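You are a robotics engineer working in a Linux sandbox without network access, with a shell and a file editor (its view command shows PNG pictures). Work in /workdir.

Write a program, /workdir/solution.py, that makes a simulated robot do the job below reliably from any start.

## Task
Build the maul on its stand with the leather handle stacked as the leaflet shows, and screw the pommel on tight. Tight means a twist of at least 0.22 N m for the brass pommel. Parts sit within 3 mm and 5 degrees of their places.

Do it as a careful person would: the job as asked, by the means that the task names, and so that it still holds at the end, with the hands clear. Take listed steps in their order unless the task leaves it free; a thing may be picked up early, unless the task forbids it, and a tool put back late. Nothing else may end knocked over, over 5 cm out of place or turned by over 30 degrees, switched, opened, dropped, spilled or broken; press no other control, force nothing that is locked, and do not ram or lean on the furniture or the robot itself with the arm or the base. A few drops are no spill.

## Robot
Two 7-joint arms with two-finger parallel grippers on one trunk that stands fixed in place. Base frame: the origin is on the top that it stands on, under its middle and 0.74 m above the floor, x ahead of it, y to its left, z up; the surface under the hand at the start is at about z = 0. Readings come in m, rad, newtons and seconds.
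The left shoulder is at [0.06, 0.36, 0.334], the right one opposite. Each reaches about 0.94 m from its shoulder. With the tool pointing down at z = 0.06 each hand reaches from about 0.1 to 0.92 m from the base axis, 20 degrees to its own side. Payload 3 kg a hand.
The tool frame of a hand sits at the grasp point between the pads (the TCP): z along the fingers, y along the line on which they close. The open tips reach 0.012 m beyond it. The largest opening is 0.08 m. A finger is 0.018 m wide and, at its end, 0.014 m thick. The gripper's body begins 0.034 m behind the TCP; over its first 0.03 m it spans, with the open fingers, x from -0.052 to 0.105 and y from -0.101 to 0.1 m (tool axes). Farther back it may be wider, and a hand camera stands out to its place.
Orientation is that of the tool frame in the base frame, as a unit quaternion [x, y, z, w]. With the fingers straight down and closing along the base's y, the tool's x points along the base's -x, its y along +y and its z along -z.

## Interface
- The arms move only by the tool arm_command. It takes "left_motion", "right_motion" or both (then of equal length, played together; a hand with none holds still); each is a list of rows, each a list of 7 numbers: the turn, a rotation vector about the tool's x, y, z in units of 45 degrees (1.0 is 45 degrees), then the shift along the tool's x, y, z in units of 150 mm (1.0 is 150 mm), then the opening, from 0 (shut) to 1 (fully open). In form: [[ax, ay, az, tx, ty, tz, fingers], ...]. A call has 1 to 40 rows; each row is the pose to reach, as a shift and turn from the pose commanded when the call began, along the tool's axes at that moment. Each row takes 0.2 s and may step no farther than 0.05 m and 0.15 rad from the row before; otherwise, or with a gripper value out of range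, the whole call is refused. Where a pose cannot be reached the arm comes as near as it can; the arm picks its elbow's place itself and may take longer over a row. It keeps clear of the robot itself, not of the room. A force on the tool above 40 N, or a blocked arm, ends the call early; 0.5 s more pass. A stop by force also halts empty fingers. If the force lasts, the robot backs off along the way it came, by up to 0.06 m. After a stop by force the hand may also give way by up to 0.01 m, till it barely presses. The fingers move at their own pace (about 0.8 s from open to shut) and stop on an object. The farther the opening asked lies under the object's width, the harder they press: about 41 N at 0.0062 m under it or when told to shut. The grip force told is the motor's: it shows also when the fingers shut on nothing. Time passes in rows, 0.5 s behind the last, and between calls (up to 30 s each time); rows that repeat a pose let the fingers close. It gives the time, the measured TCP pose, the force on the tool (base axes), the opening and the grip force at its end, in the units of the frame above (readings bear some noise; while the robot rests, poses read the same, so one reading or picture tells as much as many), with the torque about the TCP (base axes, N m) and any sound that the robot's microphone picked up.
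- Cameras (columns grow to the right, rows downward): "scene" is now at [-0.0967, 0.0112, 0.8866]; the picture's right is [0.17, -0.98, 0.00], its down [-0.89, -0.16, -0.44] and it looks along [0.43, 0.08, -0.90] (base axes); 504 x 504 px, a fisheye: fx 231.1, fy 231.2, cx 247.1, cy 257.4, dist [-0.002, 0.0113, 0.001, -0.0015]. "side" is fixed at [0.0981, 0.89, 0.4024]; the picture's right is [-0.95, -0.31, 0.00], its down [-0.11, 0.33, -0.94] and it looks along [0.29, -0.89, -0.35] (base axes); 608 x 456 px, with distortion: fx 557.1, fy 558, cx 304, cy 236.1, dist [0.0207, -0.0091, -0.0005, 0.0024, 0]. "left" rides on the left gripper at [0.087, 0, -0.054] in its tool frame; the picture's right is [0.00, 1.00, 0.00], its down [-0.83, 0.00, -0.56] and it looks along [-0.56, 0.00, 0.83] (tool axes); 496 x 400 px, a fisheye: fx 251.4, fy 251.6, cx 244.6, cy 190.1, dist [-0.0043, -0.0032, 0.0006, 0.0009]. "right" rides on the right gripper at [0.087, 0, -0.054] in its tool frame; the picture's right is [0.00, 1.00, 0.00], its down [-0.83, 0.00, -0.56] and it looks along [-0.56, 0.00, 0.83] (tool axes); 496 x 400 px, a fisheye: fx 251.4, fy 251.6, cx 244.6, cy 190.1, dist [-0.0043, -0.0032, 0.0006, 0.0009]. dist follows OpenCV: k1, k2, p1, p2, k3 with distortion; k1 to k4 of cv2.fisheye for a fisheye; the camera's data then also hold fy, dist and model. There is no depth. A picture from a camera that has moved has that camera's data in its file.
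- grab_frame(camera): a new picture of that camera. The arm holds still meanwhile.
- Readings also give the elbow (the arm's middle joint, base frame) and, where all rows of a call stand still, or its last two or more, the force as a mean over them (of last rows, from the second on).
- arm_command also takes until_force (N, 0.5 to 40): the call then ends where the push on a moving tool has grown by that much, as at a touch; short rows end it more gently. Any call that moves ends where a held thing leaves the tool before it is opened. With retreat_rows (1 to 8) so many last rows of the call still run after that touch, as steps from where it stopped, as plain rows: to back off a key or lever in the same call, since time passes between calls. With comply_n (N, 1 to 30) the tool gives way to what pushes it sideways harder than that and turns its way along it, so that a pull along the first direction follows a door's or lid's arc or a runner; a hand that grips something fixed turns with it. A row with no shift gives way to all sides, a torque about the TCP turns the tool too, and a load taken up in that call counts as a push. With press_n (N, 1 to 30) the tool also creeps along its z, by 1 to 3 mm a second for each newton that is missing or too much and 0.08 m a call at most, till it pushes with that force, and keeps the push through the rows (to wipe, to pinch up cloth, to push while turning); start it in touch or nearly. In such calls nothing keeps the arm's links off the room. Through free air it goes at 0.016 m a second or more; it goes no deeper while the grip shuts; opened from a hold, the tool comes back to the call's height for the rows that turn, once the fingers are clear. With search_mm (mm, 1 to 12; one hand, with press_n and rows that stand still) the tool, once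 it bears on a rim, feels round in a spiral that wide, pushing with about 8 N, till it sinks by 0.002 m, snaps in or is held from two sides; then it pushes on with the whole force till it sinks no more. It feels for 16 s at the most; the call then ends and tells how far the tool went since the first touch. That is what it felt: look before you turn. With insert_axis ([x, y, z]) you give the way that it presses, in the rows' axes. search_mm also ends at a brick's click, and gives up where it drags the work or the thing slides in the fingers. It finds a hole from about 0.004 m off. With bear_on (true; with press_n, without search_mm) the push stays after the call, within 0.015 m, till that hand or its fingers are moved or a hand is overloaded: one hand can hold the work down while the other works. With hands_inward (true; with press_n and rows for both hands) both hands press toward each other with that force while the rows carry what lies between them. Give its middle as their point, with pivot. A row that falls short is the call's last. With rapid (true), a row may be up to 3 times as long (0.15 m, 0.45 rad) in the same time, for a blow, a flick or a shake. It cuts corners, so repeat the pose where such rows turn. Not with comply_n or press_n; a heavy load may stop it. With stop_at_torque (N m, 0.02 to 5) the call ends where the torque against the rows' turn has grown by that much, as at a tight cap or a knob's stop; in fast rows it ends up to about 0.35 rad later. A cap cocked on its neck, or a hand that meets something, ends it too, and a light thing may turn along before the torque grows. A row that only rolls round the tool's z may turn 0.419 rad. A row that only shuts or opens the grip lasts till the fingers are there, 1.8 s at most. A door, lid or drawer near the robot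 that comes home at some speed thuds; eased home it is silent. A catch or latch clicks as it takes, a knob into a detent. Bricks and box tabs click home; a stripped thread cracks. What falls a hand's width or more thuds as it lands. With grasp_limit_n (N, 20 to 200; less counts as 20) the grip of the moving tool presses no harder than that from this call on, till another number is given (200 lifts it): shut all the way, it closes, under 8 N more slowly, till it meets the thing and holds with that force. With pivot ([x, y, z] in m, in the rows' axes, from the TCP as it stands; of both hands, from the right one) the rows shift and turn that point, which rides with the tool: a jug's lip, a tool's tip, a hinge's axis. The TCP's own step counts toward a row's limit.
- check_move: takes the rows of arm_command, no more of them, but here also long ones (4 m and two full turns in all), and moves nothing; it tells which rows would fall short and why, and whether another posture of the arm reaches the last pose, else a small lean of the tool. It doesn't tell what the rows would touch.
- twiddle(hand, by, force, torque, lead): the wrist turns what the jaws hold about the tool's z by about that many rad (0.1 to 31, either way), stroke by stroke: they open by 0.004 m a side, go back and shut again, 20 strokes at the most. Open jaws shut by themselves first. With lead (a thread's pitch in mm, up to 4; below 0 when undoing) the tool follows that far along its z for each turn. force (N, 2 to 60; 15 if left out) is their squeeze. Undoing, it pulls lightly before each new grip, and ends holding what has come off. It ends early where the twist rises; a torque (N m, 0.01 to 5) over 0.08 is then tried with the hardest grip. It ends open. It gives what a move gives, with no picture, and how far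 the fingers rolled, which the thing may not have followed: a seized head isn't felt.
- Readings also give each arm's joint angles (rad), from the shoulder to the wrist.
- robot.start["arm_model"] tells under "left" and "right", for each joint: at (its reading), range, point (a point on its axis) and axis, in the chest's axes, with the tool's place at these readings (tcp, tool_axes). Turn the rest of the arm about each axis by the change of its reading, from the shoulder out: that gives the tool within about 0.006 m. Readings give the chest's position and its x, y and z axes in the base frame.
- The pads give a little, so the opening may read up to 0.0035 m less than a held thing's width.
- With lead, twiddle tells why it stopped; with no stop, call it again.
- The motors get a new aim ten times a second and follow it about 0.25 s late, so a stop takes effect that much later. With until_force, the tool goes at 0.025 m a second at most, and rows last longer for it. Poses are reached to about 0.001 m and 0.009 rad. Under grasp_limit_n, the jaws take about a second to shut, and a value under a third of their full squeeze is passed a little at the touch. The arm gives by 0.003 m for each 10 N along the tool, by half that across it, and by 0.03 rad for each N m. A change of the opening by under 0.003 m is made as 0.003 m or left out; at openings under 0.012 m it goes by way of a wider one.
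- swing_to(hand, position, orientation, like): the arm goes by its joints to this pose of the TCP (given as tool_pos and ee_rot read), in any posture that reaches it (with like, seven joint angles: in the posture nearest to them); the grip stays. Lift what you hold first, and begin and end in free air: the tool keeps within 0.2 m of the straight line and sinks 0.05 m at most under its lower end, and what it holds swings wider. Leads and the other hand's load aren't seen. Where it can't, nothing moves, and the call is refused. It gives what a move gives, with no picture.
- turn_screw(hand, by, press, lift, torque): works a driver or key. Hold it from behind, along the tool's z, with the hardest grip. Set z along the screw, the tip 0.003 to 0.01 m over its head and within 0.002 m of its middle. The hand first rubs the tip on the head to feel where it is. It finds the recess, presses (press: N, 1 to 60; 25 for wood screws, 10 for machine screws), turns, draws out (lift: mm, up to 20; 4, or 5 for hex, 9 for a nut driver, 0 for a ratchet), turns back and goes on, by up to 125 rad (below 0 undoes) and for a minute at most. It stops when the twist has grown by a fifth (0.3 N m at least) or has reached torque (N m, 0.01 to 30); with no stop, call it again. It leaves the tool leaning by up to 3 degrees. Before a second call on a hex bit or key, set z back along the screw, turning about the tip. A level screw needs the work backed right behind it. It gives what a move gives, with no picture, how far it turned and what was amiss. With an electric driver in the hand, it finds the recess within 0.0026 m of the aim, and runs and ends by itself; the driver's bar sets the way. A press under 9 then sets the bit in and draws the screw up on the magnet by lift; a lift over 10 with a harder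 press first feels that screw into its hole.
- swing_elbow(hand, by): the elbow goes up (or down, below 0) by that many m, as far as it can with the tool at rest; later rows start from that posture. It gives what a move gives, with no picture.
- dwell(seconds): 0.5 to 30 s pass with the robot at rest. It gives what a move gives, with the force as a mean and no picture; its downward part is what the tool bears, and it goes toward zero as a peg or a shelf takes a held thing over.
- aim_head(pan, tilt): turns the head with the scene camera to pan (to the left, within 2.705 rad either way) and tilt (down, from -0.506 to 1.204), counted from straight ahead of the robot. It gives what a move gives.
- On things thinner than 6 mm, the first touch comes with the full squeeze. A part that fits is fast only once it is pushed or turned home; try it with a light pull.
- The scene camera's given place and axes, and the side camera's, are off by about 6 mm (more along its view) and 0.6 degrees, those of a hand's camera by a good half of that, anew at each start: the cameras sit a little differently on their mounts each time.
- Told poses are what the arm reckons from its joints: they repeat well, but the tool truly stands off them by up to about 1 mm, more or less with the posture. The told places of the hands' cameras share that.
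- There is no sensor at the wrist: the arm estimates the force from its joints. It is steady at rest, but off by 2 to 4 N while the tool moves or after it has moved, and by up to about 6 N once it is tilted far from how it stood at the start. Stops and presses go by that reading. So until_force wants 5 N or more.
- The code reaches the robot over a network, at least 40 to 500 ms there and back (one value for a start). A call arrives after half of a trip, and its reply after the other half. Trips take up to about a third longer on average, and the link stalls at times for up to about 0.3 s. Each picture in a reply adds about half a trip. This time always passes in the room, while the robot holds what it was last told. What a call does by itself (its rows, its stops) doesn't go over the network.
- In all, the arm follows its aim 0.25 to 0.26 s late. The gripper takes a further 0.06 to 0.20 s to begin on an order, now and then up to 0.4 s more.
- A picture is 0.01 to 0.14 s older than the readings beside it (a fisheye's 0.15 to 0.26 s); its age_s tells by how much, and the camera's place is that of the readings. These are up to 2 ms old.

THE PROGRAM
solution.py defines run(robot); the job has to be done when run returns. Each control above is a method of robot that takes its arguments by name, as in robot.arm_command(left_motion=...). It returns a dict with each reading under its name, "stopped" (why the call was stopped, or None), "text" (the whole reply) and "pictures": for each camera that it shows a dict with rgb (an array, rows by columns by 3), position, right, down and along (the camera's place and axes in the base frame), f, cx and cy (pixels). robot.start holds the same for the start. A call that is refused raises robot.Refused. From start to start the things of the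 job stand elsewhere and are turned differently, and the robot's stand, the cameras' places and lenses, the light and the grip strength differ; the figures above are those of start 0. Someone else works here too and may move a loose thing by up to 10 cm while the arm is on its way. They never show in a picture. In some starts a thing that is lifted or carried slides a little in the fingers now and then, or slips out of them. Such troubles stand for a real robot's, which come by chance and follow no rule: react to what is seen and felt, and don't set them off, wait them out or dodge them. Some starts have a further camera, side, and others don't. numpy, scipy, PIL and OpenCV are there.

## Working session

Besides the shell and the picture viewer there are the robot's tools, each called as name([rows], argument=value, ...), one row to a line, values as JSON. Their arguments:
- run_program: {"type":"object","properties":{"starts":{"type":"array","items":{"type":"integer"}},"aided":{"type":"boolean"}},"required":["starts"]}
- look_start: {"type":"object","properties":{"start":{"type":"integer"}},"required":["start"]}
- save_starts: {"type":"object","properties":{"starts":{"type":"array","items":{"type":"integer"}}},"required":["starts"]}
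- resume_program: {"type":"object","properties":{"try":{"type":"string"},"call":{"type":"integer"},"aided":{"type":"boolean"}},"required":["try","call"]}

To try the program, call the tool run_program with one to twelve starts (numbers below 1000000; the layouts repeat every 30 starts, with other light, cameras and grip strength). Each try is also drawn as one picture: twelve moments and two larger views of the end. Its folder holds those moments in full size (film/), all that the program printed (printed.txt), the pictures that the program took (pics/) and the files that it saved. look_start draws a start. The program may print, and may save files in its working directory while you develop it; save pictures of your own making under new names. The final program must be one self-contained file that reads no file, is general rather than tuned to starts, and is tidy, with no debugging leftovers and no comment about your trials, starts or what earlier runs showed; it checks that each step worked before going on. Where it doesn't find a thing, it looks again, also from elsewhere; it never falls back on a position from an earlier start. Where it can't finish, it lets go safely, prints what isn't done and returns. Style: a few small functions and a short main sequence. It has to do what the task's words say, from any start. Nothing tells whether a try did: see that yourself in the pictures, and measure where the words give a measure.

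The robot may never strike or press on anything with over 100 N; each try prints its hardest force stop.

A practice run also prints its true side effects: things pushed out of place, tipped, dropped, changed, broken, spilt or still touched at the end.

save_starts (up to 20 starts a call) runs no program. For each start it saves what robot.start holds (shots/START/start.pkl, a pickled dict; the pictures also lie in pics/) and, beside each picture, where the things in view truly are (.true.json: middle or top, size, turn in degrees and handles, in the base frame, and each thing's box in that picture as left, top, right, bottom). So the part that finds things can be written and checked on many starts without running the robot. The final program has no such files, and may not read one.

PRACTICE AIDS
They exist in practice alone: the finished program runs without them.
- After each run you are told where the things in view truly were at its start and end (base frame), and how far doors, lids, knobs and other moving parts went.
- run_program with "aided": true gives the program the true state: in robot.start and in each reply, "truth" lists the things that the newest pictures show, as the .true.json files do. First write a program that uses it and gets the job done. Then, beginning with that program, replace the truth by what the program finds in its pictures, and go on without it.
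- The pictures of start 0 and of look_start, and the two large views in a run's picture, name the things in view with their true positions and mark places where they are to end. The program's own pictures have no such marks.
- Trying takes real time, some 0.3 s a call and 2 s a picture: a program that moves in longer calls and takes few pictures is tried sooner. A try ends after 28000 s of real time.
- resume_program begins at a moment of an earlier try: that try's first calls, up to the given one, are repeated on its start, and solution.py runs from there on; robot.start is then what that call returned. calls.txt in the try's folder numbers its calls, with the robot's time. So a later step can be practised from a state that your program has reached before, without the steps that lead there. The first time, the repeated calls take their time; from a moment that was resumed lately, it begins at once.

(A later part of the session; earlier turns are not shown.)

```bash
cd /workdir && cat src/a_head.py src/b_view.py src/c_arm.py
```

```text
"""Build the maul on its stand as the leaflet shows, and screw the pommel on tight."""
from copy import copy
from dataclasses import dataclass, field, replace
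from functools import partial
from itertools import permutations, product

import cv2
import numpy as np
from scipy.spatial.transform import Rotation

UP = np.array([0.0, 0.0, 1.0])
RANDOM = np.random.default_rng(0)


class Trouble(Exception):
    """A step did not work out."""


class Blocked(Trouble):
    """An arm cannot go this way."""


def turn(axis, angle):
    """Rotation matrices about x, y or z (0, 1, 2)."""
    c, s = np.cos(angle), np.sin(angle)
    i, j = (axis + 1) % 3, (axis + 2) % 3
    R = np.zeros(np.shape(angle) + (3, 3))
    R[..., axis, axis], R[..., i, i], R[..., j, j], R[..., j, i], R[..., i, j] = 1, c, c, s, -s
    return R


def tool(yaw, lean=0.0):
    """Fingers down, the camera looking toward yaw; lean swings the fingers back under the camera."""
    return turn(2, yaw) @ turn(1, np.pi + np.asarray(lean))


def wrap(angle, period=2 * np.pi):
    return (angle + period / 2) % period - period / 2


def norm(v):
    return np.linalg.norm(v, axis=-1)


def unit(v):
    return v / (norm(v)[..., None] + 1e-12)


def apply(R, v):
    return np.einsum('...ij,...j->...i', R, v)


def angle_between(A, B):
    return np.arccos((((A * B).sum((-1, -2)) - 1) / 2).clip(-1, 1))


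def pairs(a, b):
    """All pairs of the entries of a and b, as two arrays."""
    i, j = np.indices((len(a), len(b))).reshape(2, -1)
    return np.asarray(a)[i], np.asarray(b)[j]


def balls(a, b, count, radius):
    """A row of balls (x, y, z, radius) from a to b."""
    return np.c_[np.linspace(a, b, count), np.full(count, radius)]


# ---------------------------------------------------------------- pictures

class View:
    """A fisheye picture, with the balls (x, y, z, radius) that hide parts of the scene in it."""

    def __init__(self, picture, screens=np.zeros((0, 4))):
        self.picture, self.screens, self.p, self.mat = picture, screens, np.array(picture['position']), None
        self.R = Rotation.from_matrix(np.array([picture['right'], picture['down'], picture['along']]).T).as_matrix()
        self.fine = cv2.GaussianBlur(cv2.resize(picture['rgb'].astype(np.float32), None, fx=3, fy=3, interpolation=cv2.INTER_CUBIC), None, 1.8)

    def mounted(self, mount):
        """The same picture, its camera shifted and turned in the camera's own axes."""
        view = copy(self)
        view.p, view.R = self.p + self.R @ mount[:3], self.R @ Rotation.from_rotvec(mount[3:]).as_matrix()
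        return view

    def behind(self, screens):
        view = copy(self)
        view.screens = np.r_[self.screens, screens]
        return view

    def project(self, points):
        c, d = self.picture, (points - self.p) @ self.R
        radius = np.hypot(d[..., 0], d[..., 1]) + 1e-12
        angle = np.arctan2(radius, d[..., 2])
        scale = angle * np.polyval([*c['dist'][::-1], 1], angle.clip(0, 1.4) ** 2) / radius
        return d[..., :2] * scale[..., None] * (c['f'], c['fy']) + (c['cx'], c['cy'])

    def shows(self, points):
        """Whether points fall in the picture, clear of its dark corners, of the gripper's body and of the screens."""
        (u, v), (height, width, _) = np.moveaxis(self.project(points), -1, 0), self.picture['rgb'].shape
        seen = np.hypot(u - self.picture['cx'], v - self.picture['cy']) < 0.97 * self.picture['f']
        seen &= (abs(u - width / 2) < width / 2 - 3) & (v > 3) & (v < 0.85 * height)
        rays, ranges = unit(points - self.p), norm(points - self.p)
        for *centre, radius in self.screens:
            depth = rays @ (centre - self.p)
            seen &= (depth < 0) | (depth > ranges) | (norm(centre - self.p) ** 2 - depth ** 2 > radius ** 2)
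        return seen

    def sample(self, pixels):
        """Colours at pixels."""
        flat = (3 * pixels + 1).astype(np.float32).reshape(-1, 2)
        grid = np.zeros((len(flat) // 512 + 1, 512, 2), np.float32)
        grid.reshape(-1, 2)[:len(flat)] = flat
        found = cv2.remap(self.fine, grid, None, cv2.INTER_LINEAR, borderMode=cv2.BORDER_REPLICATE)
        return found.reshape(-1, 3)[:len(flat)].reshape(*pixels.shape[:-1], 3)

    def colours(self, points):
        return self.sample(self.project(points))


def plane(xs, ys, z):
    """A level grid of points, x along its rows."""
    return np.stack([*np.meshgrid(xs, ys, indexing='ij'), np.full((len(xs), len(ys)), z)], -1)


# ---------------------------------------------------------------- arms

UPPER, FORE, ELBOW, WRIST, HAND = 0.316, 0.384, 0.0825, 0.088, 0.207
LINKS = [(0, balls((0, -.07, 0), (0, .07, 0), 3, .062)),
         (1, balls((0, 0, .08), (0, 0, .24), 3, .065)),
         (3, np.r_[balls((0, -.055, 0), (0, .055, 0), 2, .064), balls((-ELBOW, 0, .07), (-ELBOW, 0, .17), 3, .06)]),
         (4, np.r_[balls((0, .07, -.15), (0, .075, 0), 4, .045), balls((0, 0, 0), (0, .03, 0), 2, .055)])]
GRIPPER = np.r_[balls((0, 0, -.24), (0, 0, -.125), 4, .05),
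                balls((0, -.075, -.075), (0, .075, -.075), 5, .033),
                balls((0, -.085, -.052), (0, .085, -.052), 9, .02),
                balls((-.046, -.007, -.05), (-.046, .007, -.05), 2, .008),
                [[.087, 0, -.056, .02], [.055, 0, -.07, .012], [-.032, 0, -.056, .013]]]
TRUNK = [(x, y, radius, top) for y in (-.36, .36) for x, radius, top in
         ((.06, .078, .04), (.06, .066, .11), (.06, .06, .34), (-.02, .095, .11))] + [(-.04, 0, .05, 1.0)]
# The rack's posts, its upper shelves and its contents, as boxes from the bench's far left corner.
RACK = np.array([[(-.48, .018, -1), (-.435, 1, 2)], [(-.07, .018, -1), (0, 1, 2)], [(-.48, .018, .21), (0, 1, 2)], [(-.48, .1, -1), (0, 1, 2)]])
CAMERA, SIGHT = np.array([0.087, 0, -0.054]), np.array([-0.42, 0, 0.907])
YAWS, HEADROOM = np.radians(np.arange(-180, 180, 15)), 0.06
EASY = np.array([0.0, -0.1, 0.0, 2.1, 0.0, 1.1, 0.0])


def fingers(opening):
    """The two fingers as balls in the tool frame."""
    one = np.array([[-.004, .007, .005, .007], [.004, .007, .005, .007], [0, .011, -.007, .01], [0, .016, -.022, .012]])
    one[:, 1] += opening / 2
    return np.r_[one, one * (1, -1, 1, 1)]


def placed(shape, p, R):
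    """Balls given in the frame (p, R), in the base frame."""
    centres = p[..., None, :] + shape[:, :3] @ np.swapaxes(R, -1, -2)
    return np.concatenate([centres, np.broadcast_to(shape[:, 3:], centres.shape[:-1] + (1,))], -1)


def post_gap(body, posts):
    """Least distance from balls to upright cylinders (x, y, radius, top)."""
    posts = np.reshape(posts, (-1, 4))
    side = norm(body[..., None, :2] - posts[:, :2]) - posts[:, 2]
    over = body[..., None, 2] - posts[:, 3]
    gap = np.hypot(side.clip(0), over.clip(0)) + np.maximum(side, over).clip(None, 0) - body[..., None, 3]
    return gap.min((-1, -2), initial=1.0)


def ball_gap(a, b):
    return (norm(a[..., :, None, :3] - b[..., None, :, :3]) - a[..., :, None, 3] - b[..., None, :, 3]).min((-1, -2))


@dataclass
class Room:
    """The bench's edges (walls behind and to the right, a rack to the left) and the leaflet's foot."""
    far: float
    right: float
    left: float
    leaflet: np.ndarray
    leaflet_yaw: float

    def gap(self, body):
        x, y, z, r = np.moveaxis(body, -1, 0)
        deep, wide, _ = np.moveaxis((body[..., :3] - self.leaflet) @ turn(2, self.leaflet_yaw), -1, 0)
        sheet = np.maximum(0.43 * z - 0.9 * deep, z - 0.285)
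        sheet = np.hypot(sheet.clip(0), (abs(wide) - 0.215).clip(0))
        corner = body[..., :3] - (self.far, self.left, 0)
        rack = [norm(np.maximum(low - corner, corner - high).clip(0)) for low, high in RACK]
        return (np.minimum.reduce([self.far - x, y - self.right, sheet, *rack]) - r).min(-1)

    def holds(self, points, margin=0.015):
        """Whether points lie over the open bench."""
        spots = points[..., None, [0, 1, 2, 2]] * (1, 1, 0, 0)
        edge = np.minimum(points[..., 0] + 0.04, self.left - points[..., 1])
        return np.minimum.reduce([self.gap(spots), post_gap(spots, TRUNK), edge]) > margin

    def hides(self, eye, points):
        """Whether the leaflet stands between an eye and the points."""
        eye, points = [(v - self.leaflet) @ turn(2, self.leaflet_yaw) for v in (eye, points)]
        near, far = eye @ (-0.9, 0, 0.43), points @ (-0.9, 0, 0.43)
        crossing = eye + (points - eye) * (near / (near - far))[..., None]
        return (near * far < 0) & (abs(crossing[..., 1]) < 0.215) & (crossing[..., 2] < 0.285)

    def grid(self, z, middle=(0, 0), reach=1.0):
        """Points over the bench at a height, within reach of a middle."""
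        low, high = np.maximum(np.subtract(middle, reach), (-0.04, self.right)), np.minimum(np.add(middle, reach), (self.far, self.left))
        return plane(np.arange(low[0], high[0], CELL), np.arange(low[1], high[1], CELL), z)


class Arm:
    """One arm: its readings, its kinematics and its moves."""

    def __init__(self, shop, side):
        model = shop.readings['arm_model'][side]
        self.shop, self.side = shop, side
        self.shoulder = np.add(model['point'][0], shop.readings['chest position'])
        self.limits = np.array(model['range']).T
        self.sign = np.where(np.arange(7) % 2, 1.0, np.sign(model['axis'][0][2]))
        self.opening, self.held, self.mount = 0.08, None, np.zeros(6)
        postures = self.postures(self.shoulder * (1, 0.9, 1) + (0.37, 0, 0.09), tool(0.0, 0.3))
        self.rest = postures[np.nanargmin(norm(postures - EASY))]

    p = property(lambda self: np.array(self.read('tool_pos')))
    R = property(lambda self: Rotation.from_quat(self.read('ee_rot')).as_matrix())
    q = property(lambda self: np.array(self.read('joint angles')))
    load = property(lambda self: self.held.balls() if self.held else np.zeros((0, 4)))
    other = property(lambda self: self.shop.left if self.side == 'right' else self.shop.right)

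    def read(self, name):
        return self.shop.readings[f'{self.side}_{name}']

    def frames(self, q):
        """Place and axes of each link; the last is the tool."""
        steps = [(0, 0, 0), (0, 0, 0), (0, 0, UPPER), (ELBOW, 0, 0), (-ELBOW, 0, FORE), (0, 0, 0), (-WRIST, 0, HAND)]
        p, R, out = self.shoulder, np.eye(3), []
        for k, step in enumerate(steps):
            p, R = p + R @ np.array(step, float), R @ turn(1 if k % 2 else 2, q[..., k] * self.sign[k])
            out.append((np.broadcast_to(p, R.shape[:-1]), R))
        return out

    def body(self, q, hand=None):
        """The arm and its load as balls; the left arm is the mirror image of the right one."""
        frames = self.frames(q)
        hand = np.r_[fingers(self.read('width')), self.load] if hand is None else hand
        shapes = [(k, shape * (1, self.sign[0], 1, 1)) for k, shape in LINKS] + [(6, np.r_[GRIPPER, hand])]
        return np.concatenate([placed(shape, *frames[k]) for k, shape in shapes], -2)

    def postures(self, p, R):
        """Joint angles for each tool pose, over a sweep of the last joint; NaN where there are none."""
        u7 = np.linspace(*self.limits[:, 6], 48) * self.sign[6]
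        R6 = R[..., None, :, :] @ turn(2, -u7)
        v = apply(np.swapaxes(R6, -1, -2), (p - self.shoulder)[..., None, :]) - (-WRIST, 0, HAND)
        a, b = np.hypot(UPPER, ELBOW), np.hypot(FORE, ELBOW)
        with np.errstate(invalid='ignore'):
            u4 = np.arccos((norm(v) ** 2 - a * a - b * b) / (2 * a * b)) + np.arcsin(ELBOW / a) + np.arcsin(ELBOW / b)
            v4 = turn(1, -u4) @ np.array([ELBOW, 0, UPPER]) + (-ELBOW, 0, FORE)
            bend = np.arccos(v4[..., 2] / np.hypot(v[..., 0], v[..., 2]))
        out = []
        for wrist in (1, -1):
            u6 = wrap(wrist * bend - np.arctan2(v[..., 0], v[..., 2]) - 1.3) + 1.3
            w = apply(turn(1, u6), v)
            u5 = wrap(np.arctan2(0, v4[..., 0]) - np.arctan2(w[..., 1], w[..., 0]))
            M = R6 @ turn(1, -u6) @ turn(2, -u5) @ turn(1, -u4)
            for s in (1, -1):
                u1, u3 = np.arctan2(s * M[..., 1, 2], s * M[..., 0, 2]), np.arctan2(s * M[..., 2, 1], -s * M[..., 2, 0])
                u2 = s * np.arccos(M[..., 2, 2].clip(-1, 1))
                out.append(np.stack([u1, u2, u3, u4, u5, u6, u7 + 0 * u1], -1) * self.sign)
        q = np.concatenate(out, -2)
        q[~((self.slack(q) > 0.04) & (abs(q[..., 4]) < 2.2) & (q[..., 3] > 0.55))] = np.nan
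        return q

    def follow(self, q, p, R, steps=8):
        """The postures that a straight move from q to a pose goes through: the joints turn as little as they can."""
        path = []
        for left in range(steps, 0, -1):
            places, axes = (np.stack(part, q.ndim - 1) for part in zip(*self.frames(q)))
            spin = apply(axes, np.eye(3)[2 - np.arange(7) % 2]) * self.sign[:, None]
            slope = np.concatenate([np.cross(spin, places[..., -1:, :] - places), spin], -1)
            error = [p - places[..., -1, :], Rotation.from_matrix(R @ np.swapaxes(axes[..., -1, :, :], -1, -2)).as_rotvec()]
            q = q + apply(slope, apply(np.linalg.inv(np.swapaxes(slope, -1, -2) @ slope + 1e-6 * np.eye(6)), np.concatenate(error, -1))) / left
            path.append(q := q.clip(*self.limits))

    def slack(self, q):
        return np.minimum(q - self.limits[0], self.limits[1] - q).min(-1)

    def lowest(self, q):
        return (self.body(q) @ (0, 0, 1, -1)).min(-1)

    def clearance(self, q, posts, other, hand=None):
        """Room to spare (m) from the furniture, the robot itself and the given things."""
        body = self.body(q, hand)
        return np.minimum.reduce([
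            self.shop.room.gap(body[..., 3:, :]) - 0.012,
            (body[..., 2] - body[..., 3]).min(-1),
            post_gap(body[..., 6:, :], TRUNK) - 0.039,
            ball_gap(body[..., :6, :], body[..., 11:, :]) - 0.025,
            ball_gap(body[..., 3:, :], self.other.body(other)) - 0.02,
            post_gap(body[..., 6:, :], posts) - 0.004])

    def choose(self, p, R, shifts=(), posts=None, hand=None, cost=0.0, least=-0.005, straight=False):
        """Rank tool poses by how well the arm takes them up and goes on to the shifted ones: (cost, index, posture)."""
        posts = self.shop.posts() if posts is None else posts
        q = self.follow(np.tile(self.q, (len(R), 1)), p, R)[-1, :, None] if straight else self.postures(p, R)
        index, sweep = np.nonzero(~np.isnan(q).any(-1))
        q, stops = [q[index, sweep]], np.array([(p + shift)[index] for shift in [0.0, *shifts]])
        for stop in stops[1:]:
            q.append(self.follow(q[-1], stop, R[index], 4)[-1])
        q = np.array(q)
        good = ((self.slack(q) > 0.03) & (norm(self.frames(q)[-1][0] - stops) < 0.002)).all(0)
        q, index = q[:, good], index[good]
        cost = (np.broadcast_to(cost, len(R))[index] + (q[0] - EASY) ** 2 @ (.1, .1, .25, .05, .25, .1, .06)
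                + 6 * (0.3 - np.minimum(self.slack(q), q[..., 5]).min(0)).clip(0) + 0.1 * abs(q[0] - self.q).max(-1)
                + 10 * (abs(q - q[0]).max((0, -1)) - 0.5).clip(0) + self.shop.unrest * RANDOM.random(len(R))[index])
        ranked, order = [], np.argsort(cost)
        for batch in np.array_split(order, len(order) // 150 + 1):
            if len(batch) == 0 or len(ranked) > 20 and cost[batch[0]] > sorted(c for c, _, _ in ranked)[10]:
                break
            spare = self.clearance(q[:, batch], posts, self.other.rest, hand).min(0)
            ranked += [(cost[k] + 60 * max(0.02 - s, 0) + 1000 * max(-s, 0), index[k], q[0, k]) for k, s in zip(batch, spare) if s > least]
        return sorted(ranked, key=lambda choice: choice[0])

    def passable(self, a, b, posts, margin):
        """Whether the straight swing between two postures is clear, stays near the tool's line and does not dip."""
        path = np.linspace(a, b, int(abs(a - b).max() / 0.03) + 3)
        tcp, low = self.frames(path)[-1][0], self.lowest(path)
        if norm(tcp - np.linspace(tcp[0], tcp[-1], len(tcp))).max() > 0.15 or low.min() < min(low[0], low[-1], HEADROOM) - 0.008:
            return False
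        spare = self.clearance(path, posts, self.other.q)
        wanted = [min(spare[end], 0.004) - 0.002 + 10 * margin * norm(tcp - tcp[end]) for end in (0, -1)]
        return (spare >= np.min(wanted, 0).clip(None, margin)).all() and tcp[:, 2].min() > min(tcp[0, 2], tcp[-1, 2]) - 0.03

    def route(self, goal, margin):
        """Postures to swing through to the goal, by two trees that grow toward each other; none if there is no way."""
        start, posts = self.q, self.shop.posts()

        def free(a, b):
            return self.passable(a, b, posts, margin)

        def shortened(way):
            ahead = next((k for k in range(len(way) - 1, 1, -1) if free(way[0], way[k])), 1)
            return way[:1] + shortened(way[ahead:]) if len(way) > 2 else way
        if free(start, goal):
            return [goal]
        aims = start + RANDOM.beta(0.7, 0.7, (600, 1)) * (goal - start)
        aims += RANDOM.random((600, 1)) ** 2 * (self.rest - aims) + RANDOM.normal(0, np.linspace(0.15, 1.2, 600)[:, None], aims.shape)
        trees, ways = ([[start]], [[goal]]), []
        for k, aim in enumerate(aims.clip(self.limits[0] + 0.05, self.limits[1] - 0.05)):
            near = min(trees[k % 2], key=lambda branch: norm(branch[-1] - aim))
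            node = near[-1] + unit(aim - near[-1]) * min(norm(aim - near[-1]), RANDOM.uniform(0.3, 1.2))
            if len(ways) < 6 and self.lowest(node) > HEADROOM and self.clearance(node, posts, self.other.q) > margin and free(near[-1], node):
                trees[k % 2].append(near + [node])
                meeting = min(trees[1 - k % 2], key=lambda branch: norm(branch[-1] - node))
                if free(node, meeting[-1]):
                    ways.append(shortened(meeting + [node] + near[::-1] if k % 2 else near + [node] + meeting[::-1]))
        return min(ways, key=lambda way: (norm(np.diff(way, axis=0)) + 0.3).sum(), default=[])[1:]

    def swing_straight(self, q):
        """One swing to a posture, or two shorter ones if that is refused."""
        p, R = self.frames(q)[-1]
        try:
            self.shop.call('swing_to', hand=self.side, position=p.tolist(), like=q.tolist(),
                           orientation=Rotation.from_matrix(R).as_quat().tolist())
        except Blocked:
            if abs(q - self.q).max() < 0.35:
                raise
            self.swing_straight((self.q + q) / 2)
            self.swing_straight(q)
        if norm(self.body(self.q) - self.body(q)).max() > 0.06:
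            raise Blocked(f'the {self.side} arm stopped on its way')

    def swing(self, goal):
        if norm(self.body(self.q) - self.body(goal)).max() < 0.01:
            return
        way = self.route(goal, 0.016) or self.route(goal, 0.008) or self.route(goal, 0.002)
        if not way:
            raise Blocked(f'no free way for the {self.side} arm')
        for q in way:
            self.swing_straight(q)

    def take_up(self, choices):
        """Swing to the first of the ranked choices that can be reached; gives its index."""
        self.other.swing(self.other.rest)
        for _, index, q in choices[:1] + choices[3:30:9]:
            try:
                self.swing(q)
                return index
            except Blocked as trouble:
                print(trouble)
        raise Trouble(f'the {self.side} arm cannot get there')

    def move(self, p, R=None, step=0.025, **options):
        """Straight toward a pose nearby, as far as the arm stays off the furniture; tells whether the tool got there."""
        R = self.R if R is None else R
        gaps = self.shop.room.gap(self.body(np.r_[[self.q], self.follow(self.q, p, R)], GRIPPER)[:, 3:])
        share = np.cumprod(gaps[1:] > min(gaps[0] - 0.001, 0.005)).mean()
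        shift, spin = share * self.R.T @ (p - self.p), share * Rotation.from_matrix(self.R.T @ R).as_rotvec()
        count = int(np.clip(np.ceil(max(norm(shift) / step, norm(spin) / 0.12)), 1, 39))
        parts = [*np.arange(1, count + 1) / count, 1.0]
        rows = [np.r_[k * spin / (np.pi / 4), k * shift / 0.15, self.opening / 0.08].tolist() for k in parts]
        NOTE('guard', share, gaps) if share < 1 else None
        self.shop.call('arm_command', **{f'{self.side}_motion': rows}, **options)
        return norm(self.p - p) < 0.003 and angle_between(self.R, R) < 0.05

    def reach(self, p, R=None, **options):
        if not self.move(p, R, **options):
            raise Trouble(f'the {self.side} hand fell short')

    def grip(self, opening):
        """Open or shut the fingers; gives the opening they come to."""
        self.opening, self.held = opening, None
        self.shop.call('arm_command', **{f'{self.side}_motion': [[0.0] * 6 + [opening / 0.08]]})
        return self.read('width')

    def look(self):
        hand = placed(fingers(self.read('width') + 0.002) * (1, 1, 1, 1.2), self.p, self.R)
        picture = self.shop.robot.grab_frame(camera=self.side)['pictures'][self.side]
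        view = View(picture, np.r_[hand, self.body(self.q)[:6], self.other.body(self.other.q)]).mounted(self.mount)
        bench = self.shop.room.grid(0.0)[::5, ::5]
        view.mat = mat_colour(view.colours(bench[view.behind(placed(self.load, self.p, self.R)).shows(bench)]))
        return view

    def look_at(self, point, distance, wish=None):
        """Bring the camera to that distance from a point, near a wished yaw and lean, and take a picture."""
        yaws, leans = pairs(YAWS, (-0.15, 0.0, 0.25, 0.5, 0.75) if wish else (0.25, 0.45, 0.65))
        cost = 4 * wrap(yaws - wish[0]) ** 2 + 12 * (leans - wish[1]) ** 2 if wish else 0.0
        R = tool(yaws, leans)
        self.take_up(self.choose(point - R @ (CAMERA + distance * SIGHT), R, cost=cost))
        return self.look()
```

```bash
cd /workdir && cat src/d_room.py src/e_fit.py
```

```text
def hue(rgb):
    """Red over green and blue over green, in logs: the same in light and shade."""
    log = np.log(rgb.clip(0) + 4)
    return log[..., ::2] - log[..., 1:2]


def mat_colour(rgb):
    """The colour of the bench's green mat among the given colours."""
    rgb = rgb.reshape(-1, 3)
    greenness = -hue(rgb).max(-1) - 0.5 * hue(rgb).sum(-1)
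    return np.median(rgb[greenness > np.percentile(greenness, 92) - 0.12], 0)


def trace_room(views):
    """The bench's edges and the leaflet's foot, from pictures that show the whole mat between them."""
    grid = plane(np.arange(0.0, 0.95, 0.004), np.arange(-0.95, 0.95, 0.004), 0.0)
    weights = np.array([view.shows(grid) / norm(view.p - grid) ** 4 for view in views])[..., None]
    green = views[0].mat
    rgb = green * (weights * [view.colours(grid) / view.mat for view in views]).sum(0) / (weights.sum(0) + 1e-6)
    tint = hue(rgb) - hue(green)
    mat = cv2.morphologyEx((norm(tint) < 0.13).astype(np.uint8), cv2.MORPH_OPEN, np.ones((5, 5)))
    xs, ys = grid[mat.sum(1) > 30, 0, 0], grid[0, mat.sum(0) > 20, 1]
    if len(xs) < 100 or len(ys) < 200:
        raise Trouble('the bench is not in view')
    paper = (rgb[..., 2] > 1.3 * green[2]) & (tint[..., 0] > 0.13) & (tint[..., 1] > -0.12)
    return Room(xs.max(), ys.min(), ys.max(), *find_leaflet(grid, paper.astype(np.float32) - mat))


def find_room(robot):
    """A first idea of the room from the head's camera; the head is turned till it sees the bench."""
    view = View(robot.start['pictures']['scene'])
    for pan in (0.0, 0.3, -0.3):
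        view.mat = mat_colour(view.colours(plane(np.arange(0.0, 0.7, 0.004), np.arange(-0.55, 0.55, 0.004), 0.0)))
        try:
            return trace_room([view])
        except Trouble:
            robot.aim_head(pan=pan, tilt=1.1)
            view = View(robot.grab_frame(camera='scene')['pictures']['scene'])
    raise Trouble('the bench is not in view')


def find_leaflet(grid, paper):
    """The middle and the yaw of the straight edge where the mat gives way to paper."""
    best = (-1.0,)
    for yaw in np.radians(np.arange(-24, 25, 2)):
        spun = (grid - (0.5, 0, 0)) @ turn(2, -yaw) + (0.5, 0, 0)
        cells = ((spun - grid[0, 0]) / 0.004)[..., 1::-1].astype(np.float32)
        strip = cv2.blur(cv2.remap(paper, cells, None, cv2.INTER_LINEAR), (105, 3))
        foot = (np.roll(strip, -2, 0) - np.roll(strip, 2, 0)) * (abs(grid[..., 0] - 0.5) < 0.16) * (abs(grid[..., 1]) < 0.4)
        best = max(best, (foot.max(), yaw, *spun.reshape(-1, 3)[foot.argmax()]))
    return np.array(best[2:]), best[1]


# ---------------------------------------------------------------- fitting shapes to pictures

def circle(angles):
    return np.stack([np.cos(angles), np.sin(angles), 0 * angles], -1)


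def outline(shape, eye):
    """Points and directions of the edges that an eye sees on prisms (radius, bottom, top, sides) along z."""
    points, along = [], []
    for radius, bottom, top, sides in shape:
        count = 48 if radius > 0.01 else 24
        angles = (np.arange(count) + 0.5) * 2 * np.pi / count
        facing = angles - wrap(angles, 2 * np.pi / sides) if sides else angles
        rim = circle(angles) * (radius / np.cos(angles - facing))[:, None]
        front = ((eye - rim) * circle(facing)).sum(-1) > 0
        for z, open_to_view in {bottom: eye[2] < bottom, top: eye[2] > top}.items():
            seen = front & (top > bottom) | open_to_view
            points.append(rim[seen] + z * UP)
            along.append(circle(facing[seen] + np.pi / 2))
        if not sides and norm(eye[:2]) > radius:
            grazing = np.arctan2(eye[1], eye[0]) + np.array([-1, 1]) * np.arccos(radius / norm(eye[:2]))
            heights = np.arange(bottom + 0.002, top - 0.001, 0.004)
            points.append((radius * circle(grazing) + heights[:, None, None] * UP).reshape(-1, 3))
            along.append(np.tile(UP, (2 * len(heights), 1)))
    points, along = np.concatenate(points), np.concatenate(along)
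    ray, seen = eye - points, np.ones(len(points), bool)
    nearest = -(points[:, :2] * ray[:, :2]).sum(-1) / (norm(ray[:, :2]) ** 2 + 1e-12)
    for radius, bottom, top, _ in shape:
        enter, leave = np.sort(([[bottom], [top]] - points[:, 2]) / (ray[:, 2] + 1e-12), 0).clip(0, 1)
        passing = points[:, :2] + nearest.clip(enter, leave)[:, None] * ray[:, :2]
        seen &= (leave - enter < 1e-4) | (norm(passing) > radius - 3e-4)
    return points[seen], along[seen]


def contour(view, shape, p, R):
    """The shape's visible edge points in its own frame, and the edges' normals in the picture."""
    points, along = outline(shape, R.T @ (view.p - p))
    seen = view.shows(p + points @ R.T)
    points, along = points[seen], along[seen]
    tangent = unit(view.project(p + (points + 1e-4 * along) @ R.T) - view.project(p + points @ R.T))
    return points, tangent[:, ::-1] * (1, -1)


def contrast(view, pixels, normals):
    """How strongly the colour changes across an edge, from 0 toward 1."""
    a, b = view.sample(pixels + 0.8 * normals), view.sample(pixels - 0.8 * normals)
    step = norm(a - b) / np.sqrt(norm(a + b) + 60)
    return step / (step + 1.2)


def matches(view, shape, p, R, reach):
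    """For each edge point: its normal, where the picture's edge lies along that, and how much it counts."""
    points, normals = contour(view, shape, p, R)
    pixels, offsets = view.project(p + points @ R.T), np.linspace(-reach, reach, 21)
    strength = contrast(view, pixels[:, None] + offsets[:, None] * normals[:, None], normals[:, None])
    before, middle, after = strength[:, :-2], strength[:, 1:-1], strength[:, 2:]
    merit = middle * (middle > before) * (middle >= after) * (1 - 0.5 * (offsets[1:-1] / reach) ** 2)
    best = np.arange(len(points)), merit.argmax(1)
    between = 0.5 * (after - before)[best] / (2 * middle - after - before)[best].clip(1e-6)
    offset = offsets[1:-1][best[1]] + between.clip(-0.5, 0.5) * reach / 10
    return points, normals, (pixels * normals).sum(-1) + offset, merit[best]


def misses(view, found, p, R):
    points, normals, targets, _ = found
    return (view.project(p + points @ R.T) * normals).sum(-1) - targets


def adjust(model, shape, spread, reaches=(4, 3, 2, 1.5, 1.5)):
    """Numbers x, each about as large as its spread, that lay the shape on the edges; model(x) gives views, p and R."""
    x = np.zeros(len(spread))
    for reach in reaches:
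        views, p, R = model(x * spread)
        found = [matches(view, shape, p, R, reach) for view in views]
        merit = np.concatenate([f[3] for f in found])

        def errors(x):
            views, p, R = model(x * spread)
            return np.concatenate([misses(view, f, p, R) for view, f in zip(views, found)])
        error, dx = errors(x), np.zeros(len(x))
        slope = np.array([errors(x + 0.01 * e) - error if s else 0 * error for e, s in zip(np.eye(len(x)), spread)]) * 100
        for _ in range(6):
            weight = merit / (1 + ((error + dx @ slope) / (0.3 * reach)) ** 2) * 2 / reach
            dx = -np.linalg.solve((slope * weight) @ slope.T + np.eye(len(x)), slope @ (weight * error) + x)
        x = x + dx
    return x * spread


def moved(p, R, x, axes=np.eye(3), pivot=0.0):
    """A pose shifted along the given axes, and turned about them at a pivot that lies that far up its z."""
    turned = Rotation.from_rotvec(axes @ x[3:6]).as_matrix() @ R
    return p + axes @ x[:3] + pivot * (R - turned)[:, 2], turned


def support(views, shape, p, R, shifts=np.zeros((1, 3))):
    """Mean contrast along the shape's edges, for each shift of it."""
    total, count = np.zeros(len(shifts)), 5
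    for view in views:
        points, normals = contour(view, shape, p, R)
        total += contrast(view, view.project(p + points @ R.T + shifts[:, None]), normals).sum(-1)
        count += len(points)
    return total / count
```

```bash
cd /workdir && cat src/f_find.py src/g_shop.py
```

```text
# ---------------------------------------------------------------- finding things

def ring(height):
    return [(0.0165, 0.0, height, 0), (0.0055, height, height, 0)]


# Colours against the mat's: hue and brightness, then their spreads.
COLOURS = {'mat': (0, 0, 0, .07, .07, .6), 'wood': (.33, -.16, .4, .045, .045, .5), 'blue': (-.03, .23, -.2, .08, .06, .5),
           'natural': (.46, -.2, .55, .04, .045, .45), 'tan': (.75, -.37, .1, .1, .16, .45), 'red': (1.2, .02, .2, .15, .08, .4),
           'turquoise': (-.66, .11, .08, .15, .06, .4), 'brass': (.41, -.62, .35, .06, .12, .6), 'black': (.24, .1, -.8, .07, .07, .25),
           'steel': (.18, .14, .45, .05, .04, .4), 'white': (.21, .045, .72, .04, .04, .3)}
# Each kind's colour and its prisms; one without height is a mere outline.
KINDS = {'stand': ('blue', [(0.0425, 0.025, 0.025, 0), (0.0225, 0.025, 0.025, 6)]),
         'rod': ('brass', [(0.022, 0.0, 0.009, 6), (0.005, 0.009, 0.205, 0), (0.004, 0.207, 0.207, 0)]),
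         'head': ('white', [(0.0275, 0.0, 0.069, 0), (0.0055, 0.07, 0.07, 0)]),
         'bolster': ('brass', [(0.021, 0.0, 0.0075, 0), (0.0055, 0.011, 0.011, 0)]),
         'pommel': ('brass', [(0.018, 0.0, 0.016, 0)]),
         'washer': ('steel', ring(0.003)),
         **{f'{colour} disc': (colour, ring(0.0118)) for colour in ('black', 'tan', 'natural')},
         **{f'{colour} spacer': (colour, ring(0.005)) for colour in ('turquoise', 'red')}}
# Height, inner and outer radius and least score of the colour patches unlike a disc's.
PATCHES = {'white': (0.07, 0.007, 0.025, 0.25), 'brass': (0.017, 0.0, 0.018, 0.15), 'blue': (0.018, 0.044, 0.056, 0.25)}
ROD_WIDTHS = {'shaft': 0.01, 'neck': 0.01, 'rim': 0.048, 'faces': 0.009}
BOARD, PEG, CELL = 0.009, 0.017, 0.002


@dataclass(eq=False)
class Thing:
    """Something on the bench: the middle of its underside, its axes and how well it was seen."""
    kind: str
    p: np.ndarray
    R: np.ndarray = field(default_factory=lambda: np.eye(3))
    score: float = 0.0
    extra: tuple = ()
    taken_by: str = 'shaft'

    colour = property(lambda self: KINDS[self.kind][0])
    shape = property(lambda self: [*KINDS[self.kind][1], *self.extra])
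    radius = property(lambda self: self.shape[0][0])
    width = property(lambda self: ROD_WIDTHS[self.taken_by] if self.kind == 'rod' else 2 * self.radius)
    height = property(lambda self: self.shape[-1][2])
    axis = property(lambda self: self.R[:, 2])
    tilt = property(lambda self: np.arccos(self.R[2, 2].clip(-1, 1)))
    top = property(lambda self: self.p + self.height * self.axis)
    lies = property(lambda self: self.tilt > 0.8)

    def balls(self):
        return np.concatenate([balls(self.p + low * self.axis, self.p + high * self.axis, 2 + int((high - low) / 0.015), radius)
                               for radius, low, high, _ in self.shape if high > low])

    def posts(self):
        x, y, z, radius = self.balls().T
        return np.c_[x, y, radius, z + radius * np.sin(self.tilt)]

    def within(self, p, R):
        """The thing, given in the base frame, in the frame (p, R)."""
        return replace(self, p=R.T @ (self.p - p), R=R.T @ self.R)

    def out_of(self, p, R):
        """The thing, given in the frame (p, R), in the base frame."""
        return replace(self, p=p + R @ self.p, R=R @ self.R)


def colour_gaps(view, rgb):
    """How far colours in a picture lie from each named one; glare counts as steel and as white."""
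    table = np.array(list(COLOURS.values()), np.float32)
    features = np.concatenate([hue(rgb) - hue(view.mat), np.log((rgb.max(-1, keepdims=True) + 4).clip(1) / (view.mat[1] + 4))], -1)
    gaps = sum(((features[..., k, None] - table[:, k]) / table[:, 3 + k]) ** 2 for k in range(3))
    return np.where((rgb.min(-1, keepdims=True) > 225) & np.isin(list(COLOURS), ('steel', 'white')), 0, gaps)


def colour_maps(views, room, grid):
    """For each colour, the share of the views that show it at the grid's points; and where any view sees."""
    votes, weights = np.zeros(grid.shape[:2] + (len(COLOURS),), np.float32), np.zeros(grid.shape[:2], np.float32)
    for view in views:
        seen = (unit(view.p - grid)[..., 2] > 0.5) & ~room.hides(view.p, grid)
        seen[seen] = view.shows(grid[seen])
        gaps = colour_gaps(view, view.colours(grid[seen]))
        weight = (view.p[2] / norm(view.p - grid[seen])) ** 4
        votes[seen] += weight[:, None] * (gaps <= gaps.min(-1, keepdims=True).clip(0, 16))
        weights[seen] += weight
    return dict(zip(COLOURS, np.moveaxis(votes, -1, 0) / (weights + 1e-6))), weights > 0


def sightings(views, room, colours, middle=(0, 0), reach=1.0):
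    """For each colour, its patches of a part's size with bare bench around them: (score, point), the best first."""
    cells = np.arange(-45, 46) * CELL
    radius, maps, found = np.hypot(*np.meshgrid(cells, cells)), {}, {}
    for colour in colours:
        z, inner, outer, least = PATCHES.get(colour, (0.017, 0.006, 0.016, 0.3))
        grid = room.grid(z, middle, reach)
        if z not in maps:
            maps[z] = *colour_maps(views, room, grid), room.holds(grid)
        shares, seen, allowed = maps[z]
        inside, around = (inner <= radius) & (radius < outer), abs(radius - 1.35 * outer - 0.005) < 0.004
        clutter = 0.5 + 0.5 * seen - shares['mat'] - shares['wood'] + shares[colour]
        score = cv2.filter2D(shares[colour], -1, inside / inside.sum()) - 0.6 * cv2.filter2D(clutter, -1, around / around.sum())
        score, found[colour] = cv2.GaussianBlur(score, None, 1) * allowed, []
        while score.max() > least and len(found[colour]) < 5:
            point = grid.reshape(-1, 3)[score.argmax()]
            found[colour].append((score.max(), point))
            score[norm(grid - point) < 1.9 * outer] = 0
    return found


def refine(views, thing, spread, axes=np.eye(3), pivot=0.0, reaches=(4, 3, 2, 1.5)):
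    """The thing, its pose adjusted to the pictures' edges within the given spreads of shift and turn."""
    x = adjust(lambda x: (views, *moved(thing.p, thing.R, x, axes, pivot)), thing.shape, np.array(spread), reaches)
    p, R = moved(thing.p, thing.R, x, axes, pivot)
    return replace(thing, p=p, R=R, score=support(views, thing.shape, p, R)[0])


def best_shift(views, thing, reach, step, axes=np.eye(3)):
    """The thing, shifted along the first two axes to where the pictures bear it out best."""
    steps = np.arange(-reach, reach + 1e-6, step)
    shifts = plane(steps, steps, 0.0).reshape(-1, 3) @ axes.T
    scores = support(views, thing.shape, thing.p, thing.R, shifts)
    return replace(thing, p=thing.p + shifts[scores.argmax()], score=scores.max())


def best(things):
    return max(things, key=lambda thing: thing.score)


def ranked(things):
    return sorted(things, key=lambda thing: -thing.score)


def fit_rod(views, rod):
    """The rod whose brass foot was seen near its place, standing or lying."""
    guesses = [replace(rod, p=np.r_[rod.p[:2], z], R=turn(2, yaw)) for z in (0.0, BOARD, RIM) for yaw in np.radians([0, 20, 40])]
    middle, across = np.r_[rod.p[:2], 0.023], np.linspace(-0.009, 0.009, 13)[:, None]
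    for tilt in np.radians([88, 95, 103, 111]):
        lying = [replace(rod, p=middle - 0.0045 * R[:, 2], R=R) for R in turn(2, np.radians(np.arange(0, 360, 3))) @ turn(1, tilt)]
        guesses += ranked(replace(g, score=support(views, g.shape[1:], g.p, g.R, across * g.R[:, 1]).max()) for g in lying)[:2]
    guesses = ranked(best_shift(views, guess, 0.012, 0.0015) for guess in guesses)
    return best(refine(views, guess, [.004, .004, .002, .05, .05, .2]) for guess in guesses[:5])


def fit_stand(views, stand):
    guesses = [replace(stand, p=np.r_[stand.p[:2], 0.0], R=turn(2, yaw)) for yaw in np.radians(np.arange(0, 60, 10))]
    return refine(views, best(best_shift(views, guess, 0.009, 0.0015) for guess in guesses), [.004, .004, 0, 0, 0, .1])


def fit_part(views, part, ground):
    """A round part whose top was seen near its place: flat on the mat, a board or a peg, or leaning on an edge."""
    eye = views[0].p
    step = norm(eye - part.p) / 170

    def guess(R, lift):
        top = eye + (part.p - eye) * (eye[2] - lift - part.height * R[2, 2]) / (eye[2] - part.p[2])
        return best_shift(views, replace(part, p=top - part.height * R[:, 2], R=R), 8 * step, step)
    flat = best(refine(views, guess(np.eye(3), z), [.002, .002, .001, .01, .01, 0]) for z in (0.0, BOARD, PEG))
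    leaning = ranked(guess(turn(2, yaw) @ turn(1, tilt), part.radius * np.sin(tilt)) for yaw in YAWS[::3] for tilt in (0.28, 0.5))
    leaning = best(refine(views, guess, [.003, .003, .003, .15, .15, 0]) for guess in leaning[:4])
    at_edge = np.ptp(ground(leaning.p + (part.radius + 0.003) * circle(YAWS))) > 0
    return leaning if leaning.tilt > 0.0035 / part.radius and leaning.score > flat.score + (0.01 if at_edge else 0.06) else flat


def fit(shop, views, thing):
    """The thing as the nearest pictures show it, close to its given place."""
    views = sorted((view for view in views if view.shows(thing.p[None])[0]), key=lambda view: norm(view.p - thing.p))[:3]
    fitter = {'rod': fit_rod, 'stand': fit_stand}.get(thing.kind, partial(fit_part, ground=shop.ground))
    return fitter(views, thing) if views else thing


# ---------------------------------------------------------------- the bench and what is on it

LEAFLET = ['rod', 'head', 'bolster', 'black disc', 'turquoise spacer', 'tan disc', 'natural disc', 'red spacer', 'tan disc',
           'red spacer', 'natural disc', 'tan disc', 'turquoise spacer', 'black disc', 'washer', 'pommel']
SOCKET, RIM, TIP, PITCH = 0.018, 0.025, 0.225, 0.0015


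class Shop:
    """The robot, and what it knows of the bench."""

    def __init__(self, robot):
        self.robot, self.readings = robot, dict(robot.start)
        self.room = find_room(robot)
        self.arms = self.left, self.right = Arm(self, 'left'), Arm(self, 'right')
        self.maul, self.level, self.built, self.screwed = Thing('stand', np.zeros(3)), SOCKET, [], 0.0
        self.loose, self.surveyed, self.heights, self.bare, self.unrest = [], False, None, None, 0

    def call(self, name, **arguments):
        try:
            reply = getattr(self.robot, name)(**arguments)
        except self.robot.Refused as refusal:
            raise Blocked(str(refusal)) from None
        self.readings.update(reply)
        for arm in self.arms:
            if arm.held and arm.read('width') < 0.6 * arm.held.width:
                kind, arm.held = arm.held.kind, None
                raise Trouble(f'the {kind} slipped out of the fingers')
        return reply

    def posts(self, but=None):
        """Upright cylinders that hold all things on the bench."""
        x, y, _ = self.maul.p
        maul = [(x, y, 0.06, RIM), (x, y, 0.028, self.level), (x, y, 0.006, TIP if self.built else RIM)]
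        if not self.surveyed:
            return np.array([(0.35, 0.0, 1.0, TIP)])
        return np.concatenate([thing.posts() for thing in self.loose if thing is not but] + [maul] * (but is not self.maul) + [np.zeros((0, 4))])

    def cells(self, points):
        """Where points lie in the maps of the bench."""
        cells = ((points[..., :2] - self.room.grid(0.0)[0, 0, :2]) / CELL).round().astype(int).clip(0, np.subtract(self.heights.shape, 1))
        return cells[..., 0], cells[..., 1]

    def ground(self, points):
        return self.heights[self.cells(points)]

    def add(self, kind):
        """Note that a part has come to rest on the maul."""
        prisms = [(radius, self.level + low, self.level + high, sides) for radius, low, high, sides in KINDS[kind][1]]
        self.maul = replace(self.maul, extra=(*self.maul.extra, *prisms))
        self.level = prisms[0 if kind == 'rod' else -1][2]
        self.built.append(kind)

    def chart(self, views):
        """Map the heights of the boards and the stand, and how far the bare mat reaches round each place."""
        grid = self.room.grid(BOARD)
        shares = colour_maps(views, self.room, grid)[0]
        self.heights = np.zeros(grid.shape[:2], np.float32)
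        for colour, height, area in (('wood', BOARD, 2500), ('blue', RIM, 1000)):
            patches = cv2.morphologyEx((shares[colour] > 0.5).astype(np.uint8), cv2.MORPH_OPEN, np.ones((3, 3)))
            for edge in cv2.findContours(patches, cv2.RETR_EXTERNAL, cv2.CHAIN_APPROX_SIMPLE)[0]:
                if cv2.contourArea(edge) > area:
                    cv2.fillConvexPoly(self.heights, cv2.convexHull(edge), height)
        self.heights = cv2.dilate(self.heights, np.ones((3, 3)))
        bare = cv2.morphologyEx((shares['mat'] > 0.5).astype(np.uint8), cv2.MORPH_CLOSE, np.ones((4, 4)))
        self.bare = CELL * cv2.distanceTransform(bare, cv2.DIST_L2, 3)

    def take_stock(self, views):
        """Find the stand and the parts that are still loose."""
        stands = sightings(views, self.room, ['blue'])['blue']
        if not stands:
            raise Trouble('the stand is not in view')
        self.maul = fit(self, views, replace(self.maul, p=stands[0][1]))
        views = [view.behind(self.maul.balls()) for view in views] if self.built else views
        self.chart(views)
        wanted = LEAFLET[len(self.built):]
        self.loose = []
        for colour, found in sightings(views, self.room, {KINDS[kind][0] for kind in wanted}).items():
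            kinds = [kind for kind in wanted if KINDS[kind][0] == colour]
            found = [(score, point) for score, point in found if not self.built or norm((point - self.maul.p)[:2]) > 0.05][:len(kinds) + 1]
            fits = [{kind: fit(self, views, Thing(kind, point)) for kind in set(kinds)} for _, point in found]
            merit = [{kind: thing.score + 0.3 * score for kind, thing in one.items()} for one, (score, _) in zip(fits, found)]
            slots = kinds + [None] * (len(found) - len(kinds))
            chosen = max(permutations(slots, len(found)), key=lambda order: sum(m.get(kind, 0) for m, kind in zip(merit, order)))
            self.loose += [replace(one[kind], score=m[kind]) for one, m, kind in zip(fits, merit, chosen) if kind]
        self.surveyed = True


def raise_hands(shop):
    """Draw the hands straight up from the work, and bring the arms to rest."""
    for arm in shop.arms:
        if arm.p[2] < TIP + 0.05:
            arm.move(np.r_[arm.p[:2], TIP + 0.06])
    for arm in shop.arms:
        arm.swing(arm.rest)


def survey(shop, offset=0.0):
    """Look the whole bench over with the hands' cameras; gives each arm's pictures."""
    left, right = shop.room.left, shop.room.right
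    aims = {shop.left: [(0.5, left - 0.22), (0.3, left - 0.13), (0.3, left - 0.42)],
            shop.right: [(0.33, right + 0.22), (0.17, -0.14), (0.4, right + 0.48)]}
    shop.surveyed = False
    views = {arm: [arm.look_at(np.r_[point + offset * RANDOM.normal(size=2), 0.0], 0.39) for point in aims[arm]] for arm in shop.arms}
    shop.take_stock(sum(views.values(), []))
    return views


def calibrate(shop, arm, views):
    """Find how a hand's camera sits on its mount, from the stand seen from several sides; gives the pictures put right."""
    sign = np.sign(arm.shoulder[1])
    close = [arm.look_at(shop.maul.p + RIM * UP, 0.18, (-sign * yaw, lean)) for yaw, lean in ((1.5, 0.0), (0.5, 0.75), (-0.7, 0.0), (0.3, -0.15))]
    stand, used = shop.maul, close + views

    def model(x):
        return [view.mounted(x[6:]) for view in used], *moved(stand.p, stand.R, x)
    x = adjust(model, stand.shape, np.array([.004, .004, .001, 0, 0, .05] + [.003] * 3 + [.006] * 3), (9, 7, 5, 3, 2, 1.5, 1.5))
    used, p, R = model(x)
    scores = [support([view], stand.shape, p, R)[0] for view in used[:len(close)]]
    NOTE('calib', arm.side, x * 1e3, scores)
    if min(scores) < 0.4:
        raise Trouble('the pictures of the stand do not agree')
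    arm.mount += x[6:]
    return used[len(close):]


def prepare(shop):
    views = survey(shop)
    views = sum((calibrate(shop, arm, views[arm]) for arm in shop.arms[::-1]), [])
    shop.room = trace_room(views)
    shop.take_stock(views)
```

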